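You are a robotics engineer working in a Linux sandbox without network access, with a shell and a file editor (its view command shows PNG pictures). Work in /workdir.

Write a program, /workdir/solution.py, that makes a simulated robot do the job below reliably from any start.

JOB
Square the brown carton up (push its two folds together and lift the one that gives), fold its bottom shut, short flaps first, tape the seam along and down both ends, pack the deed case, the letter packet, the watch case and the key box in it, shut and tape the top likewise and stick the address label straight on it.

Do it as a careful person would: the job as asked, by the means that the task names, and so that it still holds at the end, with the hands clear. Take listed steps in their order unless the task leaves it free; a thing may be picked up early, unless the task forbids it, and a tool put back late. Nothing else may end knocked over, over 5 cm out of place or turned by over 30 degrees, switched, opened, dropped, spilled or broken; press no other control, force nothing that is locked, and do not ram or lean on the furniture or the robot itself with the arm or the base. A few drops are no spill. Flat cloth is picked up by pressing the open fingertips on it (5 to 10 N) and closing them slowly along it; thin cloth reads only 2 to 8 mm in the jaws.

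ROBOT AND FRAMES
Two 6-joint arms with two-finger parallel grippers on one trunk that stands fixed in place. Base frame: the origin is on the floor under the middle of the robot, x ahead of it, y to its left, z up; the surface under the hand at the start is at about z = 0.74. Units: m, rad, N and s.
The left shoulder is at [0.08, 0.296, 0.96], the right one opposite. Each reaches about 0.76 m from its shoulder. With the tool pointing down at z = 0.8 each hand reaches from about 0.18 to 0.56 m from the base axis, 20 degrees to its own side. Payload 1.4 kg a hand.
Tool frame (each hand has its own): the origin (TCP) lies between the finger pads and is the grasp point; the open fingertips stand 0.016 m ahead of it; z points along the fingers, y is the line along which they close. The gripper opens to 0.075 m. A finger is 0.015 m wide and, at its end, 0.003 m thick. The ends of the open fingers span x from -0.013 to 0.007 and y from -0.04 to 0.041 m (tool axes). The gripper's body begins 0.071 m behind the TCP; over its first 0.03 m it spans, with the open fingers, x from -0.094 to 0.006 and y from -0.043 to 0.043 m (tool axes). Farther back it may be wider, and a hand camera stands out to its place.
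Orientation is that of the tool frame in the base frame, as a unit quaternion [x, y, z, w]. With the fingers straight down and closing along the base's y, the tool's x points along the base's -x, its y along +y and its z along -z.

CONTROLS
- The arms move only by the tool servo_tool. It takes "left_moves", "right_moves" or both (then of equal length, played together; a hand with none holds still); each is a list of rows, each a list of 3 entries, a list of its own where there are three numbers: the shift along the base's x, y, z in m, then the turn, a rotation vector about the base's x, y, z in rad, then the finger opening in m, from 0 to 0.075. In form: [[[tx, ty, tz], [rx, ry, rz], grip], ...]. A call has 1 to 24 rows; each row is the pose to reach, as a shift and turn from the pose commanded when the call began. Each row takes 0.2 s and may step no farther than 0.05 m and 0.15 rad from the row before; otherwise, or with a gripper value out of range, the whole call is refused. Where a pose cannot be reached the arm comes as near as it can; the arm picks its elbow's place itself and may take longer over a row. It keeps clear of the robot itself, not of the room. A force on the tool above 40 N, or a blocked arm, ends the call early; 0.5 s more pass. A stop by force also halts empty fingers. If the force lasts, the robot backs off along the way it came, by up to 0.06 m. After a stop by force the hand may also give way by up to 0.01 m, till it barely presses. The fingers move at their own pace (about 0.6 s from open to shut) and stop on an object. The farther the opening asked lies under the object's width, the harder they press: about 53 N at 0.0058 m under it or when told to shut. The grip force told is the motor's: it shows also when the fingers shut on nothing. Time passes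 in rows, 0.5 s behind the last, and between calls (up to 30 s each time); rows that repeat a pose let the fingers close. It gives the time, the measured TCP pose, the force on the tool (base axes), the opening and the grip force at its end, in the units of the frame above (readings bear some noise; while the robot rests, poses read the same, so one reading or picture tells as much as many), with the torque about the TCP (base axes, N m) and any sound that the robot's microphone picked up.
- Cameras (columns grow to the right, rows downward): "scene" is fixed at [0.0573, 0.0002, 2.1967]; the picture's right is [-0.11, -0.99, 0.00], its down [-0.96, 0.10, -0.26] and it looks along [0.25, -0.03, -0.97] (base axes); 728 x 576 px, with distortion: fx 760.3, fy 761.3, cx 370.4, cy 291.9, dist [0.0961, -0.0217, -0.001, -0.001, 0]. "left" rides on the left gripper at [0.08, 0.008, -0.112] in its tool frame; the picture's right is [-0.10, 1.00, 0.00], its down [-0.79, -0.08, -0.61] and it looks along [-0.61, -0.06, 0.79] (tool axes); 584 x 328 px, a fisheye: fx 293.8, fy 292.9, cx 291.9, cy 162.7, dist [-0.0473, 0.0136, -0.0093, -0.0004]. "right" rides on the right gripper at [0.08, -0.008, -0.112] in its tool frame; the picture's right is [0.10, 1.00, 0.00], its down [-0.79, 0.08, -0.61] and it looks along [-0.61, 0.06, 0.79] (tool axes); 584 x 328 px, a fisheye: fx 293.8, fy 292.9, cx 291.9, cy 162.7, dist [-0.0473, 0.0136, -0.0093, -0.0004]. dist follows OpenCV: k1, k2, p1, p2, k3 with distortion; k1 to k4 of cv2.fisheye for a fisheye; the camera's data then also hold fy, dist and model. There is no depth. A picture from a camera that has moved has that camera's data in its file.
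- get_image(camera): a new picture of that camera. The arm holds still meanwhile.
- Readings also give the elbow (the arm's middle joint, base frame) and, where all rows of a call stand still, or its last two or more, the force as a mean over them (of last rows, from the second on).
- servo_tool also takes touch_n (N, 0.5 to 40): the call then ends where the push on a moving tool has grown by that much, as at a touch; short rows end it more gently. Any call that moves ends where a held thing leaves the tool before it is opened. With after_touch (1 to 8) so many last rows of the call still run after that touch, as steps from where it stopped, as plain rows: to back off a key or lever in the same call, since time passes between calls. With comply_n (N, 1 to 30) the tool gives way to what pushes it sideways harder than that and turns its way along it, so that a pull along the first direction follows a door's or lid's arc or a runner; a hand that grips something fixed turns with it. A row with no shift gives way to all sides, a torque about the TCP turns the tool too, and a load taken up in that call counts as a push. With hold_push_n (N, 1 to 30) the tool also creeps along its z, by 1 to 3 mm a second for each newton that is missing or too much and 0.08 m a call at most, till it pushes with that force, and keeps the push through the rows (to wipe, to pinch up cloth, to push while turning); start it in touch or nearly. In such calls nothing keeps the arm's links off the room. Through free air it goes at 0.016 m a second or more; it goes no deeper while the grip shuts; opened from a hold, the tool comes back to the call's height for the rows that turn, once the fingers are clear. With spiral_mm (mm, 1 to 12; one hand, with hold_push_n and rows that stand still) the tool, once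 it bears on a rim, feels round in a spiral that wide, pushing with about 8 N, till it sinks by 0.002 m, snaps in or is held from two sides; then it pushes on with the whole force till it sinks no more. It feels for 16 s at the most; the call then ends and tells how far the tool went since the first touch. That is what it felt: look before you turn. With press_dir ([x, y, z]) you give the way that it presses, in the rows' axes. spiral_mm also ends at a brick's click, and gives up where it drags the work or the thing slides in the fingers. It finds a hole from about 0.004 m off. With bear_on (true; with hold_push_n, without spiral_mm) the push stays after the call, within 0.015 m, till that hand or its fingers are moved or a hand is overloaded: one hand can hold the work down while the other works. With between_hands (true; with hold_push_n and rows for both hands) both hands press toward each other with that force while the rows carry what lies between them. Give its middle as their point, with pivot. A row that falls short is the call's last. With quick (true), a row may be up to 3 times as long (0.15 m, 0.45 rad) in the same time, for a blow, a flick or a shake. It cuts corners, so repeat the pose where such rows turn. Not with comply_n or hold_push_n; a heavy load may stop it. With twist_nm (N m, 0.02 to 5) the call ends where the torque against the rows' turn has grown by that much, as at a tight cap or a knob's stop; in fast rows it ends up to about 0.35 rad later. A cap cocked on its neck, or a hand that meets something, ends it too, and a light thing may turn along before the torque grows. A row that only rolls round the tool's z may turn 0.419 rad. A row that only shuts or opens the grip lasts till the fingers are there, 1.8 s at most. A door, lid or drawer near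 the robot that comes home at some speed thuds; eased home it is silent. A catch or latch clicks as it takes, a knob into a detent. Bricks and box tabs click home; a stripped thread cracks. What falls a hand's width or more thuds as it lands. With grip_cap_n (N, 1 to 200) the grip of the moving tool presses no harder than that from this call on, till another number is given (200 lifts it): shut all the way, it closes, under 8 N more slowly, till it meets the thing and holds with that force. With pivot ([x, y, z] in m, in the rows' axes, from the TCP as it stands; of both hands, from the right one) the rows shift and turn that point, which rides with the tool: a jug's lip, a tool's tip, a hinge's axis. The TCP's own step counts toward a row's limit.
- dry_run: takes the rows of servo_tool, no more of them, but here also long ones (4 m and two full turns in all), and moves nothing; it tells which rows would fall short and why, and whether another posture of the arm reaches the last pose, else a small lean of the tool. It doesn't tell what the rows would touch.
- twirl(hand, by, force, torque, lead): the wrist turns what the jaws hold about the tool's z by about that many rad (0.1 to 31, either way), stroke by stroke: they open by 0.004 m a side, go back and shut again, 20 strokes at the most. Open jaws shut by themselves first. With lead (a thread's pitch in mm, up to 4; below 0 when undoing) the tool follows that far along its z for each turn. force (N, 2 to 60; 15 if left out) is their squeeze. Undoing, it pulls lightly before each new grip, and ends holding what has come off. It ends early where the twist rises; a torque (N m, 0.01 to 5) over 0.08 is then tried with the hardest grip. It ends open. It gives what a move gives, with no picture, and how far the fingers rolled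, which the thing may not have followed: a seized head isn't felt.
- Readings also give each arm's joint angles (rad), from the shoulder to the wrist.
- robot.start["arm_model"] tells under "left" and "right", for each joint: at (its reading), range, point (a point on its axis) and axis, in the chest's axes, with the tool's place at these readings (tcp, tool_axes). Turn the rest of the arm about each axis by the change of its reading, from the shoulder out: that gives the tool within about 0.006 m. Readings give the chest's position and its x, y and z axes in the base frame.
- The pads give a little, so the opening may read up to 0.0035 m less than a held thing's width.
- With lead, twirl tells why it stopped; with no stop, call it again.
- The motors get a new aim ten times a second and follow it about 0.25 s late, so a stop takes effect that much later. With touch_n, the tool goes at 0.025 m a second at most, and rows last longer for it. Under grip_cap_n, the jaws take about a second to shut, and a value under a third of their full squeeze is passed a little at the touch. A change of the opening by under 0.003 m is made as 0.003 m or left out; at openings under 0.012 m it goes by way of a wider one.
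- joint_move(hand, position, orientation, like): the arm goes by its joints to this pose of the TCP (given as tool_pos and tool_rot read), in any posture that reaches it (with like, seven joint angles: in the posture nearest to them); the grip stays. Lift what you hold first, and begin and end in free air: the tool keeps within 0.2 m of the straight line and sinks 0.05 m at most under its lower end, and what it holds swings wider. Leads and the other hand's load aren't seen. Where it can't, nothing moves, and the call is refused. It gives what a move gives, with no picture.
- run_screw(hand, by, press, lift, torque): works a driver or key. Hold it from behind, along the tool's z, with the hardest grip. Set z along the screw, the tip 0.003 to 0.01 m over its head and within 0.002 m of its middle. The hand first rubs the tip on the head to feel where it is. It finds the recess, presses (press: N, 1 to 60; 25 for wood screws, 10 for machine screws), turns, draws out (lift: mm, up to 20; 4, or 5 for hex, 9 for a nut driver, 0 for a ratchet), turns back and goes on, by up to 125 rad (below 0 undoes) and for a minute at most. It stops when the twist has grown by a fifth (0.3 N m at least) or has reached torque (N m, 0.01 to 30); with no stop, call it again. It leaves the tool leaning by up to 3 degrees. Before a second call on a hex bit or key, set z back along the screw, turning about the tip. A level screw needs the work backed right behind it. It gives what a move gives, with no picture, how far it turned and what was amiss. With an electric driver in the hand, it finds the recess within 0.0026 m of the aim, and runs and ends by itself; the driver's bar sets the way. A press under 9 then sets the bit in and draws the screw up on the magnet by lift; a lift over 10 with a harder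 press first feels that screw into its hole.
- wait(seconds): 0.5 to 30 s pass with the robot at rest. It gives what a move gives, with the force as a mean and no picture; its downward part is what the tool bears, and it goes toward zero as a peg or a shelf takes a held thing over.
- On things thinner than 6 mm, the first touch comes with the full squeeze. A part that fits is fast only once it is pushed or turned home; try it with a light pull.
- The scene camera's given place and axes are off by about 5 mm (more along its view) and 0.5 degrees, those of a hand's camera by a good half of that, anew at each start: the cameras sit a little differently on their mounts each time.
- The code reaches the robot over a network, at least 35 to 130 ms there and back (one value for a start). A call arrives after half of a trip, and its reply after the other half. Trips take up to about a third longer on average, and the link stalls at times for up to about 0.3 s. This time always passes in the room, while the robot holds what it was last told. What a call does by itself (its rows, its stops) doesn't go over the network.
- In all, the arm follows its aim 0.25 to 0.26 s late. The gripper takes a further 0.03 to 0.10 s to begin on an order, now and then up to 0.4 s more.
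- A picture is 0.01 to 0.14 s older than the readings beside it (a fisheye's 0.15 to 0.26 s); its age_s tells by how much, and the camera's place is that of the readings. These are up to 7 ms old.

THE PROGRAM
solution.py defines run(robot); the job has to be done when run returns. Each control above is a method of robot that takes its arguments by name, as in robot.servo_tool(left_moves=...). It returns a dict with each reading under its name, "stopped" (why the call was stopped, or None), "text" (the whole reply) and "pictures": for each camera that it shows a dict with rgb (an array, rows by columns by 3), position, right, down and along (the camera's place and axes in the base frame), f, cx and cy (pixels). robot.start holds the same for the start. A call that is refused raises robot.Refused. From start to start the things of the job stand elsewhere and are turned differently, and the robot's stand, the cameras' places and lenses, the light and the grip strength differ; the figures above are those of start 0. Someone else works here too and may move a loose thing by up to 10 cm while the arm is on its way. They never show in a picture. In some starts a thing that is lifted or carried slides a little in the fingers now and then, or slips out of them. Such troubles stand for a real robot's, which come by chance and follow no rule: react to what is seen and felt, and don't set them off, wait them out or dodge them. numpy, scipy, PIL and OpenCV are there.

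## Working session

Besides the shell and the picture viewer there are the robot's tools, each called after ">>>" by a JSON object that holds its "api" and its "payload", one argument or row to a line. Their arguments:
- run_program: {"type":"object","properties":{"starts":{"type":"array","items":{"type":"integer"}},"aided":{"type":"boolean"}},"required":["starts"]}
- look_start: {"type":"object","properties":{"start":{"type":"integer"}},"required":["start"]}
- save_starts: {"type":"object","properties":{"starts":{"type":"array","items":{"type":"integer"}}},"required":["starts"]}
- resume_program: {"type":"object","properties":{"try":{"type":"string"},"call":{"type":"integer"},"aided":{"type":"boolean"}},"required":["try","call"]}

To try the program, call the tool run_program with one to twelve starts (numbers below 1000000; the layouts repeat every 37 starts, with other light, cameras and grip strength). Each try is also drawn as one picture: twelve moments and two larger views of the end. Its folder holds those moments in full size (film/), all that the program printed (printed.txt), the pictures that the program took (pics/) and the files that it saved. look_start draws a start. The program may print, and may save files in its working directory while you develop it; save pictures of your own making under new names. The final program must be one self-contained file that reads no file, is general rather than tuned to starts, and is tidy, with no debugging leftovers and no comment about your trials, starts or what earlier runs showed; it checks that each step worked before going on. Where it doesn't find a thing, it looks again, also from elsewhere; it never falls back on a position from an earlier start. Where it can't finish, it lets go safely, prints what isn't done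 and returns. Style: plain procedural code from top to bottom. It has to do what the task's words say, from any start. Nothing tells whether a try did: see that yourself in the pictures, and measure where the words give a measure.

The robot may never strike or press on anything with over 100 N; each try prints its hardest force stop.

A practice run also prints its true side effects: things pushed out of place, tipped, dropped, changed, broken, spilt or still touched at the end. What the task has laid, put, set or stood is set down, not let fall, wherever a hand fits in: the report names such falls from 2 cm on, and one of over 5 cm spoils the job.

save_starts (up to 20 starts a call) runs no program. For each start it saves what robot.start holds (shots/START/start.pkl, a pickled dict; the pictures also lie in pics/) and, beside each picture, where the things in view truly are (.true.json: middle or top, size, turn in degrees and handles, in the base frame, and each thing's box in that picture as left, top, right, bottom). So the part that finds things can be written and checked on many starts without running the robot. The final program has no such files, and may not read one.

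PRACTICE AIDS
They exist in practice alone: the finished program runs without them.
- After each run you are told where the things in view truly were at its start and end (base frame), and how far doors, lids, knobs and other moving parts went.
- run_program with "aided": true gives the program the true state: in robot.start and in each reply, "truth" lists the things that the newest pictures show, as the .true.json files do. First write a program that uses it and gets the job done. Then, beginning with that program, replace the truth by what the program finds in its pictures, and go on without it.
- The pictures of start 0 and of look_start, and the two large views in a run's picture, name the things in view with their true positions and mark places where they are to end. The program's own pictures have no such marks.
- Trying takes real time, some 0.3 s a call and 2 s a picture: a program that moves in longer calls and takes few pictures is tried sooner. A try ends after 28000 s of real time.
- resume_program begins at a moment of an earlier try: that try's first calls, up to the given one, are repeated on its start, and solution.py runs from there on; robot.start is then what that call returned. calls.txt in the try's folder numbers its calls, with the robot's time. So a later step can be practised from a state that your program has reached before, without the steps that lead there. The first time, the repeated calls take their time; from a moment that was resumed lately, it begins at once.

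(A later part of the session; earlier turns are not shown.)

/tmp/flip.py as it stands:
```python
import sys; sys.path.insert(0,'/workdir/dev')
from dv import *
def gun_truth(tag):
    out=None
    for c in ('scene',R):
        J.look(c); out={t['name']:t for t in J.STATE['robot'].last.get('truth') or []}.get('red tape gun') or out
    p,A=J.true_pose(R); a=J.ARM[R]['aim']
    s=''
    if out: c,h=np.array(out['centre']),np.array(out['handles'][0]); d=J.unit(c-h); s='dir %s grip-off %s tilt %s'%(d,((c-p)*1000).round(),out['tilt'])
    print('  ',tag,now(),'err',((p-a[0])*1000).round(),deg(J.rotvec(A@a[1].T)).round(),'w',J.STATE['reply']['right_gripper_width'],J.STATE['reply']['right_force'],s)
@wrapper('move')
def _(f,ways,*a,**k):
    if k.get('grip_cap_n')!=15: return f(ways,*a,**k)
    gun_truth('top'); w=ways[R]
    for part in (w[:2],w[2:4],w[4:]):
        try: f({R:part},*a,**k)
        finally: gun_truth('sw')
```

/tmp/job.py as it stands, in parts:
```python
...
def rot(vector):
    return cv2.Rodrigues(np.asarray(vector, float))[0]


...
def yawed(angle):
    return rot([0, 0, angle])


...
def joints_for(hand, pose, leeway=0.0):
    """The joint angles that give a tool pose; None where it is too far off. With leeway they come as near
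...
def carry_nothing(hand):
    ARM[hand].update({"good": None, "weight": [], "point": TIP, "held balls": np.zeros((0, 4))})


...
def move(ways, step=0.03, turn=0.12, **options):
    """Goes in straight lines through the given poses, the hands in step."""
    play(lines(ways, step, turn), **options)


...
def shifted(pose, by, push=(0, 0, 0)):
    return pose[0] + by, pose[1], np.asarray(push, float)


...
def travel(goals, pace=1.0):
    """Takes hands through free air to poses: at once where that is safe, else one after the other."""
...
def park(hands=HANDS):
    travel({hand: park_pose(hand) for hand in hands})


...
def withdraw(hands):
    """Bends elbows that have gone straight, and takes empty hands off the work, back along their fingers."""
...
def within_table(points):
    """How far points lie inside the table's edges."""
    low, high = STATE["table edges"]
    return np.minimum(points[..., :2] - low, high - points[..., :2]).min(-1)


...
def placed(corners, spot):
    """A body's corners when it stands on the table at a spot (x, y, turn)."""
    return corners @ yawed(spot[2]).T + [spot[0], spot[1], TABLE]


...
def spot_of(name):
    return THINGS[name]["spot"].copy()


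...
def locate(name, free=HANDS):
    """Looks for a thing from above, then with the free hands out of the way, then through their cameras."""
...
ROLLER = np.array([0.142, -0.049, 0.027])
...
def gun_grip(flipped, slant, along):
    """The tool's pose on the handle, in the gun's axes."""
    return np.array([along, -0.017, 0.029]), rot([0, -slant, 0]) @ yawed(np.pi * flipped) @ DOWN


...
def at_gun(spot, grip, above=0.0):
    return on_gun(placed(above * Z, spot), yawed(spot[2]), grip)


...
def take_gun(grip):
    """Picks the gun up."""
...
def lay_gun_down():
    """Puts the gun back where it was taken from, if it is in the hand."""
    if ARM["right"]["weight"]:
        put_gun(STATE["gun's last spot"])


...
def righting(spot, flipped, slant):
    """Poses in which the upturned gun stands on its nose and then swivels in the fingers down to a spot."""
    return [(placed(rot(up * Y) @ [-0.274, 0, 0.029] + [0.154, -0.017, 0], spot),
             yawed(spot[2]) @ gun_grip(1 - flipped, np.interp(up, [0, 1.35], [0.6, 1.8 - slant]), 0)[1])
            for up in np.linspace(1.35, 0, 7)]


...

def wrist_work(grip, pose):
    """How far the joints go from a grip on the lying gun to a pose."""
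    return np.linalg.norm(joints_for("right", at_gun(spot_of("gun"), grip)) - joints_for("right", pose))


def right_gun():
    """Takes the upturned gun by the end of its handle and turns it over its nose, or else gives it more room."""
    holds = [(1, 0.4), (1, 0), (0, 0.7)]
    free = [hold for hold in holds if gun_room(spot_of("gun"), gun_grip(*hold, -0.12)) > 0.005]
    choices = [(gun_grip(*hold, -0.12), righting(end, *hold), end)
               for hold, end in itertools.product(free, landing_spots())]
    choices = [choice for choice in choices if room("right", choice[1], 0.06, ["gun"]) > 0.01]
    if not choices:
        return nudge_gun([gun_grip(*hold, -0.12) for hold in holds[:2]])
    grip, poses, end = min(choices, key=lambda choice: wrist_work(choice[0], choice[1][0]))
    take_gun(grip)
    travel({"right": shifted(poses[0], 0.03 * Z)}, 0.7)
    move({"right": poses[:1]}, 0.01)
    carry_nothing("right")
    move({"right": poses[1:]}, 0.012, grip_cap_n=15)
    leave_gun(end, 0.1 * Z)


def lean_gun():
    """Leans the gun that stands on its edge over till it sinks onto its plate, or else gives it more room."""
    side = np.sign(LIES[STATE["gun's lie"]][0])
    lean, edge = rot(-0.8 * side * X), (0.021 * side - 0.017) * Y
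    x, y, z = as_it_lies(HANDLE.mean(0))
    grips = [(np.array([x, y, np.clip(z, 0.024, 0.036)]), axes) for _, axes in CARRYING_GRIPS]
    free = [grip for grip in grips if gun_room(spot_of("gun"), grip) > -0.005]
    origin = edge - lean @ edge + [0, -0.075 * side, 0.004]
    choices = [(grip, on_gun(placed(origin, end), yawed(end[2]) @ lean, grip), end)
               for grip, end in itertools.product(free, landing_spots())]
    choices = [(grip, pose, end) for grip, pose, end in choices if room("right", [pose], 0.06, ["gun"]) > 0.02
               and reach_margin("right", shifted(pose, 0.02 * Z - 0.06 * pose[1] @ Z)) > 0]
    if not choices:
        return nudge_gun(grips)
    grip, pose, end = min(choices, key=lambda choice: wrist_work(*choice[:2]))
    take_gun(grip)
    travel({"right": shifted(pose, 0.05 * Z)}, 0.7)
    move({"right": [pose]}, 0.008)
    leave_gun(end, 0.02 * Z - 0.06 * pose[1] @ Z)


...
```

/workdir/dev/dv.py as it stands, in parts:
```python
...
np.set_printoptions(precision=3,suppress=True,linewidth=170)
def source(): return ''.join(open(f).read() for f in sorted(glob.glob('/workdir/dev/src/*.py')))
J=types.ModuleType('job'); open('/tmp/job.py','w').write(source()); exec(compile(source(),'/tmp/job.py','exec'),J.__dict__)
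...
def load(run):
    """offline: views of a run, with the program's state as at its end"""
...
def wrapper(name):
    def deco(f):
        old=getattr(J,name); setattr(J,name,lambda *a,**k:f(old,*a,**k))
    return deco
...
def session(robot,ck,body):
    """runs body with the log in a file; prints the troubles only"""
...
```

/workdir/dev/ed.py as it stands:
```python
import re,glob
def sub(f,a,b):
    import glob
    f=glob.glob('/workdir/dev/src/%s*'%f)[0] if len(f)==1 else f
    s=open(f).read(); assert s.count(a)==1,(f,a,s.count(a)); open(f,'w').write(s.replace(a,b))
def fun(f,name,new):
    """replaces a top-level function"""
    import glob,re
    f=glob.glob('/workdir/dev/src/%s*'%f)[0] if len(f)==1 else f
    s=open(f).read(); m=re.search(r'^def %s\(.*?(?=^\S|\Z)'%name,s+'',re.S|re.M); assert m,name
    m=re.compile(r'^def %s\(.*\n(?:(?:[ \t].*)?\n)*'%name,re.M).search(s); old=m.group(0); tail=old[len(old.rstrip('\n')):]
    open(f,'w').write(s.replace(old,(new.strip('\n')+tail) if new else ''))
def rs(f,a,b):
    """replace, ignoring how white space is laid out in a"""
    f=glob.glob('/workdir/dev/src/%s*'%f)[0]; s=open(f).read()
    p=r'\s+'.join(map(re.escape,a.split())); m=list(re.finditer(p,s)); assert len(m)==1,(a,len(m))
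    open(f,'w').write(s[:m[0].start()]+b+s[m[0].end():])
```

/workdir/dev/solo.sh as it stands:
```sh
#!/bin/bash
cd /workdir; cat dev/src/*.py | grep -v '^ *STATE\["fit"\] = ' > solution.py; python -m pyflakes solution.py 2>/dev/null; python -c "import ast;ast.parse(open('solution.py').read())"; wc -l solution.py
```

```bash
cd /workdir; grep -n "def session" -A32 dev/dv.py dev/*.py | head -60; grep -n "table edges" dev/src/*.py
```

```text
dev/dv.py:230:def session(robot,ck,body):
dev/dv.py-231-    """runs body with the log in a file; prints the troubles only"""
dev/dv.py-232-    import contextlib,io,traceback
dev/dv.py-233-    start(robot,ck); tag=os.path.basename(os.getcwd()).replace('start',''); J.STATE['tag']=tag; buf=open('log.txt','w',buffering=1) if not fake() else sys.stdout
dev/dv.py-234-    with contextlib.redirect_stdout(buf):
dev/dv.py-235-        try: body(); print('# END',now())
dev/dv.py-236-        except Exception as e: print('FAILED',now(),repr(e)[:200],' '.join('%s:%d'%(f.name,f.lineno) for f in traceback.extract_tb(e.__traceback__)[1:] if f.name not in('_','loud','persist','<lambda>'))); carton('end')
dev/dv.py-237-        finally: finish()
dev/dv.py-238-    if fake(): return
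dev/dv.py-239-    buf.close(); print(''.join([l[:160].rstrip()+'\n' for l in open('log.txt') if l.startswith(('  !!','FAILED','# END'))][-6:]))
dev/dv.py-240-def steps(first,last):
dev/dv.py-241-    names=[n for n,_ in STEPS]
dev/dv.py-242-    for name,step in STEPS[names.index(first):names.index(last)+1]:
dev/dv.py-243-        print('#',name,now()); step(); mark('%s_%s'%(J.STATE['tag'],name))
dev/dv.py-244-@wrapper('feel_table')
dev/dv.py-245-def _(old,poses):
dev/dv.py-246-    if fake(): return
dev/dv.py-247-    QUIET.add('table'); t=TRACE[:]; TRACE.clear(); old(poses); TRACE.extend(t); QUIET.discard('table'); print('  felt',*['%s %.1f'%(h[0],J.ARM[h]['felt']*1000) for h in poses])
dev/dv.py-248-@wrapper('mount_by_fingers')
dev/dv.py-249-def _(old,v):
dev/dv.py-250-    r=old(v); print('  mount',(r*1000).round(1)); return r
dev/dv.py-251-@wrapper('push_flap')
dev/dv.py-252-def _(old,h,*a):
dev/dv.py-253-    r=old(h,*a); fake() or print("  flap",h,"%.1f N"%r); return r
dev/dv.py-254-@wrapper('lag_of')
dev/dv.py-255-def _(old,*a): return 0 if fake() else old(*a)
dev/dv.py-256-@wrapper('roll')
dev/dv.py-257-def _(old,top,places,**k):
dev/dv.py-258-    try: return old(top,places,**k)
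dev/dv.py-259-    finally:
dev/dv.py-260-      if fake(): J.STATE['tape heard']=True
dev/dv.py-261-      else:
dev/dv.py-262-        t={x['name']:x for x in J.STATE['reply'].get('truth') or []}; off=''
--
dev/dv.py:230:def session(robot,ck,body):
dev/dv.py-231-    """runs body with the log in a file; prints the troubles only"""
dev/dv.py-232-    import contextlib,io,traceback
dev/dv.py-233-    start(robot,ck); tag=os.path.basename(os.getcwd()).replace('start',''); J.STATE['tag']=tag; buf=open('log.txt','w',buffering=1) if not fake() else sys.stdout
dev/dv.py-234-    with contextlib.redirect_stdout(buf):
dev/dv.py-235-        try: body(); print('# END',now())
dev/dv.py-236-        except Exception as e: print('FAILED',now(),repr(e)[:200],' '.join('%s:%d'%(f.name,f.lineno) for f in traceback.extract_tb(e.__traceback__)[1:] if f.name not in('_','loud','persist','<lambda>'))); carton('end')
dev/dv.py-237-        finally: finish()
dev/dv.py-238-    if fake(): return
dev/dv.py-239-    buf.close(); print(''.join([l[:160].rstrip()+'\n' for l in open('log.txt') if l.startswith(('  !!','FAILED','# END'))][-6:]))
dev/dv.py-240-def steps(first,last):
dev/dv.py-241-    names=[n for n,_ in STEPS]
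dev/dv.py-242-    for name,step in STEPS[names.index(first):names.index(last)+1]:
dev/dv.py-243-        print('#',name,now()); step(); mark('%s_%s'%(J.STATE['tag'],name))
dev/dv.py-244-@wrapper('feel_table')
dev/dv.py-245-def _(old,poses):
dev/dv.py-246-    if fake(): return
dev/dv.py-247-    QUIET.add('table'); t=TRACE[:]; TRACE.clear(); old(poses); TRACE.extend(t); QUIET.discard('table'); print('  felt',*['%s %.1f'%(h[0],J.ARM[h]['felt']*1000) for h in poses])
dev/dv.py-248-@wrapper('mount_by_fingers')
dev/dv.py-249-def _(old,v):
dev/dv.py-250-    r=old(v); print('  mount',(r*1000).round(1)); return r
dev/dv.py-251-@wrapper('push_flap')
dev/dv.py-252-def _(old,h,*a):
dev/dv.py-253-    r=old(h,*a); fake() or print("  flap",h,"%.1f N"%r); return r
dev/dv.py-254-@wrapper('lag_of')
dev/dv.py-255-def _(old,*a): return 0 if fake() else old(*a)
dev/src/a_core.py:186:                  "table edges": np.array([[0.15, -0.85], [1.1, 0.85]])})
dev/src/c_see.py:112:    low, high = STATE["table edges"]
dev/src/d_things.py:329:    STATE["table edges"] = np.percentile(ground, [0.2, 99.8], axis=0) + [[-0.008], [0.008]]
dev/src/e_carton.py:209:    work, x = STATE["work spot"], np.clip(STATE["table edges"][0, 0] + 0.14, 0.405, STATE["turning x"] + 0.02)
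dev/src/j_run.py:12:    start, edge = spot_of("carton"), STATE["table edges"][0, 0]
dev/src/j_run.py:84:                       for x in (STATE["work spot"][0], max(0.36, STATE["table edges"][0, 0] + 0.09))
```

```bash
cd /workdir; cat > /tmp/e1.py <<'EOF'
import sys; sys.path.insert(0,'/workdir/dev')
from ed import *
sub('g','''    """Poses in which the upturned gun stands on its nose and then swivels in the fingers down to a spot."""
    return [(placed(rot(up * Y) @ [-0.274, 0, 0.029] + [0.154, -0.017, 0], spot),
             yawed(spot[2]) @ gun_grip(1 - flipped, np.interp(up, [0, 1.35], [0.6, 1.8 - slant]), 0)[1])
            for up in np.linspace(1.35, 0, 7)]''','''    """Poses in which the upturned gun is pressed on its nose and then swivels in the fingers down to a spot."""
    return [(placed(rot(up * Y) @ [0.011 * up - 0.274, 0, 0.029] + [0.154, -0.017, 0], spot),
             yawed(spot[2]) @ gun_grip(1 - flipped, np.interp(up, [0, 1.15], [0.6, 1.8 - slant]), 0)[1])
            for up in np.linspace(1.35, 0, 7)]''')
sub('g','''    grip, poses, end = min(choices, key=lambda choice: wrist_work(choice[0], choice[1][0]))
    take_gun(grip)
    travel({"right": shifted(poses[0], 0.03 * Z)}, 0.7)
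    move({"right": poses[:1]}, 0.01)
    carry_nothing("right")
''','''    grip, poses, end = min(choices, key=lambda choice: turning_risk(choice[0], choice[1][0], choice[2]))
    take_gun(grip)
    travel({"right": shifted(poses[0], 0.04 * Z)}, 0.7)
    carry_nothing("right")
    move({"right": poses[:1]}, 0.008)
''')
sub('g','''key=lambda choice: wrist_work(*choice[:2]))''','''key=lambda choice: turning_risk(*choice))''')
fun('g','wrist_work','''def turning_risk(grip, pose, end):
    """Grows with how far the joints go from a grip on the lying gun to a pose, and toward the table's edges."""
    return (np.linalg.norm(joints_for("right", at_gun(spot_of("gun"), grip)) - joints_for("right", pose))
            - 15 * min(0.2, within_table(placed(ROLLER, end))))
''')
EOF
python3 /tmp/e1.py; grep -n "wrist_work" dev/*.py dev/src/*.py; sed -n 1,60p dev/dv.py | grep -n "def start" -A22; python3 - <<'EOF'
import pickle,sys
sys.path.insert(0,'/workdir/dev')
for n in ('171_205_free','171_202_free'):
    d=pickle.load(open('/workdir/dev/ck/%s.pkl'%n,'rb'))
    for x in (d if isinstance(d,(list,tuple)) else d.values()):
        if isinstance(x,dict) and 'table edges' in x: print(x['table edges'])
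EOF
```

```text
46:def start(robot,name=None):
47-    spy=Spy(robot)
48-    if 'left_tool_pos' not in spy.start: spy.start=robot.wait(seconds=.5)
49-    J.begin(spy)
50-    if name:
51-        a,b,c,t=pickle.load(open('/workdir/dev/ck/%s.pkl'%name,'rb')); J.STATE.update(a); [J.ARM[h].update(b[h]) for h in b]; J.THINGS.update(c); TR.update(t)
52-        if fake(): robot.cmd={h:J.ARM[h]['sent'] for h in J.HANDS}; J.STATE['reply']=robot.out()
53-def state(): return {k:v for k,v in J.STATE.items() if k not in('robot','reply') and k[0]!='rays'}
54-def mark(name):
55-    if fake(): return
56-    J.pause()
57-    pickle.dump((state(),J.ARM,J.THINGS,TR),open('/workdir/dev/ck/%s.pkl'%name,'wb'))
58-    open('/workdir/dev/ck/%s.txt'%name,'w').write('%s %.1f'%(os.getcwd(),J.STATE['reply']['time_s']))
59-def finish():
60-    if fake(): return
[[ 0.18675184 -0.64119924]
 [ 0.87767597  0.64092494]]
[[ 0.1897837  -0.73831467]
 [ 0.88003669  0.54536088]]
```

```bash
cd /workdir; cat /tmp/flip.py > solution.py; cat >> solution.py <<'EOF'
@wrapper('leave_gun')
def _(f,s,a): print('  end',s); f(s,a)
@wrapper('take_gun')
def _(f,g): print('  take',g[0],g[1][:,2].round(2)); f(g)
def body():
    for k in range(6):
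        J.park(); J.locate('gun'); print('FLIP',J.STATE["gun's lie"])
        try: J.right_gun() if J.STATE["gun's lie"] in('flat','upturned') else J.lean_gun()
        except J.Trouble as e: print('  !!',e); J.withdraw([R]); gun_truth('after'); J.lay_gun_down()
def run(robot): session(robot,'171_%s_free'%os.getcwd()[-3:],body)
EOF
```

```text
(no output)
```

>>> {"api": "resume_program", "payload": {
  "try": "171_start205",
  "call": 172,
  "aided": true
}}

```text
start 205: the program ran to its end; ended at 412 s after 114 calls; force stops 0; side effects: none; picture: runs/172_start205/film.png
truly, at the start (base frame, m): brown carton middle [0.38, 0.051, 0.742], turned -73.0 degrees; deed case middle [0.393, -0.473, 0.758], turned 140.0 degrees; brown carton inside top [0.337, 0.039, 0.823], turned -73.0 degrees; letter packet middle [0.306, 0.37, 0.752], turned 0.0 degrees; watch case middle [0.467, 0.493, 0.756], turned 173.0 degrees; key box middle [0.289, 0.282, 0.753], turned -2.0 degrees; address label middle [0.566, 0.326, 0.815], turned -125.0 degrees; brown carton front bottom flap middle [0.292, 0.025, 0.742], turned to 0.0 degrees (shut 90.0, open 0.0); brown carton left bottom flap middle [0.285, 0.065, 0.748], turned to 0.0 degrees (shut 90.0, open 0.0); brown carton left wall middle [0.369, 0.09, 0.748], turned to 2.0 degrees (shut 90.0, open 0.0); brown carton back bottom flap middle [0.338, -0.128, 0.751], turned to 0.0 degrees (shut 90.0, open 0.0); brown carton back wall middle [0.426, -0.102, 0.751], turned to 178.0 degrees (shut 90.0, open 0.0); brown carton left top flap middle [0.452, 0.115, 0.748], turned to 0.0 degrees (shut 90.0, open 0.0); brown carton front top flap middle [0.468, 0.077, 0.742], turned to 0.0 degrees (shut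 90.0, open 0.0); brown carton back top flap middle [0.513, -0.076, 0.751], turned to 0.0 degrees (shut 90.0, open 0.0); label feeder middle [0.588, 0.311, 0.777], turned -125.0 degrees
truly, at the end (base frame, m): brown carton middle [0.267, -0.015, 0.871], turned -62.0 degrees; deed case middle [0.492, -0.589, 0.758], turned 138.0 degrees; brown carton inside top [0.339, 0.023, 0.916], turned -62.0 degrees; letter packet middle [0.306, 0.37, 0.752], turned 0.0 degrees; watch case middle [0.467, 0.493, 0.756], turned 173.0 degrees; key box middle [0.289, 0.282, 0.753], turned -2.0 degrees; address label middle [0.566, 0.326, 0.815], turned -125.0 degrees; brown carton right wall middle [0.405, -0.119, 0.871], turned to 64.0 degrees (shut 90.0, open 0.0); brown carton right top flap middle [0.405, -0.119, 0.784], turned to 0.0 degrees (shut 90.0, open 0.0); brown carton right bottom flap middle [0.405, -0.119, 0.959], turned to 0.5 degrees (shut 90.0, open 0.0); red tape gun middle [0.546, -0.324, 0.767], turned -22.0 degrees; brown carton back wall middle [0.43, -0.008, 0.871], turned to 116.0 degrees (shut 90.0, open 0.0); brown carton back top flap middle [0.43, -0.008, 0.78], turned to -0.2 degrees (shut 90.0, open 0.0); brown carton back bottom flap middle [0.431, -0.007, 0.963], turned to -1.4 degrees (shut 90.0, open 0.0); brown carton front top flap middle [0.268, -0.015, 0.78], turned to 1.2 degrees (shut 90.0, open 0.0); brown carton front bottom flap middle [0.267, -0.015, 0.963], turned to 0.3 degrees (shut 90.0, open 0.0)
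truly, parts that move: brown carton front bottom flap turns from 90 (shut) to 0 (open) degrees: 0 at the start, 0 to 0.3 on the way, 0.3 at the end; brown carton left bottom flap turns from 90 (shut) to 0 (open) degrees: 0 at the start, -0.9 to 1 on the way, -0.9 at the end; brown carton left wall turns from 90 (shut) to 0 (open) degrees: 2 at the start, 2 to 92.2 on the way, 64 at the end; brown carton back bottom flap turns from 90 (shut) to 0 (open) degrees: 0 at the start, -2.6 to 1.1 on the way, -1.4 at the end; brown carton back wall turns from 90 (shut) to 0 (open) degrees: 178 at the start, 87.8 to 178 on the way, 116 at the end; brown carton left top flap turns from 90 (shut) to 0 (open) degrees: 0 at the start, -0.9 to 0 on the way, -0.9 at the end; brown carton front top flap turns from 90 (shut) to 0 (open) degrees: 0 at the start, 0 to 2.9 on the way, 1.2 at the end; brown carton back top flap turns from 90 (shut) to 0 (open) degrees: 0 at the start, -0.2 to 0 on the way, -0.2 at the end
# END t412
```

```bash
cd /workdir; grep -n "FLIP\|top \|sw \|end \|!!\|after\|take" runs/172_start205/log.txt | cut -c1-180 | tail -45
```

```text
2:FLIP flat
3:  take [-0.12  -0.017  0.029] [ 0.39  0.   -0.92]
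6:   top t269 err [0. 1. 0.] [ 1.  0. -0.] w 0.0218 [-0.6, -0.2, -0.2] dir [ 0.262 -0.157 -0.952] grip-off [  28.   -7. -108.] tilt 105
7:   sw t272 err [ 5.  2. 10.] [ 1. -3. -0.] w 0.022 [-0.3, -0.6, 1.0] dir [ 0.532 -0.146 -0.834] grip-off [ 62.  -8. -98.] tilt 123
8:   sw t275 err [0. 4. 2.] [ 1. -0. -0.] w 0.022 [0.4, 0.5, -1.7] dir [ 0.883 -0.158 -0.442] grip-off [105.  -9. -59.] tilt 154
9:   sw t278 err [2. 3. 2.] [ 0. -1.  1.] w 0.0218 [-4.0, 1.7, 7.4] dir [ 0.983 -0.169  0.074] grip-off [120. -11.  -3.] tilt 176
10:  end [ 0.5  -0.35 -0.  ]
12:FLIP upturned
16:FLIP upturned
17:  take [-0.12  -0.017  0.029] [ 0.  0. -1.]
20:   WARN {('r', 'deed case'): (-0.013, 0, 3)} run:27 body:25 right_gun:1758 _:21 take_gun:1567 _:13
21:   top t324 err [-0.  0. -0.] [-1.  0. -0.] w 0.0218 [-0.4, 1.0, 0.6] dir [ 0.329  0.042 -0.944] grip-off [  45.    2. -108.] tilt 73
22:   sw t326 err [ 1. -1.  5.] [-1. -1.  0.] w 0.022 [0.8, -0.9, -1.7] dir [ 0.576 -0.042 -0.817] grip-off [ 77. -10. -93.] tilt 56
23:   sw t330 err [-1. -2.  1.] [-1.  0.  0.] w 0.022 [0.6, 0.1, -1.5] dir [ 0.871 -0.168 -0.462] grip-off [114. -27. -52.] tilt 28
24:   sw t333 err [ 1. -4.  1.] [-1. -0. -0.] w 0.022 [-0.6, -0.1, -0.4] dir [ 0.977 -0.21  -0.021] grip-off [125. -31.  -0.] tilt 1
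25:  end [ 0.55 -0.3  -0.4 ]
27:FLIP flat
31:FLIP flat
35:FLIP flat
36:  take [-0.12  -0.017  0.029] [ 0.  0. -1.]
39:   WARN {('r', 'poster'): (-0.004, 0, 3)} run:27 body:25 right_gun:1758 _:21 take_gun:1567 _:13
40:   top t400 err [-1.  2.  2.] [ 1. -1. -0.] w 0.0218 [-1.7, 0.2, 1.7] dir [ 0.178 -0.251 -0.952] grip-off [  22.  -22. -110.] tilt 105
41:   sw t403 err [ 3.  0. 15.] [ 2. -4. -0.] w 0.022 [0.2, 0.5, 1.5] dir [ 0.389 -0.294 -0.873] grip-off [  49.  -27. -100.] tilt 119
42:   sw t406 err [4. 4. 3.] [ 1. -1. -0.] w 0.022 [0.1, 0.5, -1.8] dir [ 0.748 -0.485 -0.453] grip-off [ 97. -54. -58.] tilt 153
43:   sw t409 err [4. 1. 3.] [-0. -1.  0.] w 0.0218 [-1.6, 0.3, 1.1] dir [ 0.835 -0.55   0.032] grip-off [109. -59.  -4.] tilt 178
44:  end [ 0.55 -0.3  -0.4 ]
```

```bash
cd /workdir; python3 dev/wrapl.py; dev/solo.sh; wc -l solution.py; timeout 150 python3 dev/gunmc.py 40 3 '[0.2,0.5,0.1,0.1,0.1]' 2>&1 | tail -5; ls runs/169_start197 runs/169_start197/film
```

```text
2383 solution.py
2383 solution.py
0 40 [ 0  6 22  8  4]
runs/169_start197:
calls.txt
film
film.png
pics
printed.txt
solution.py

runs/169_start197/film:
00_0s.png
01_330s.png
02_529s.png
03_624s.png
04_701s.png
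05_848s.png
06_885s.png
07_962s.png
08_983s.png
09_993s.png
10_1059s.png
11_1080s.png
```

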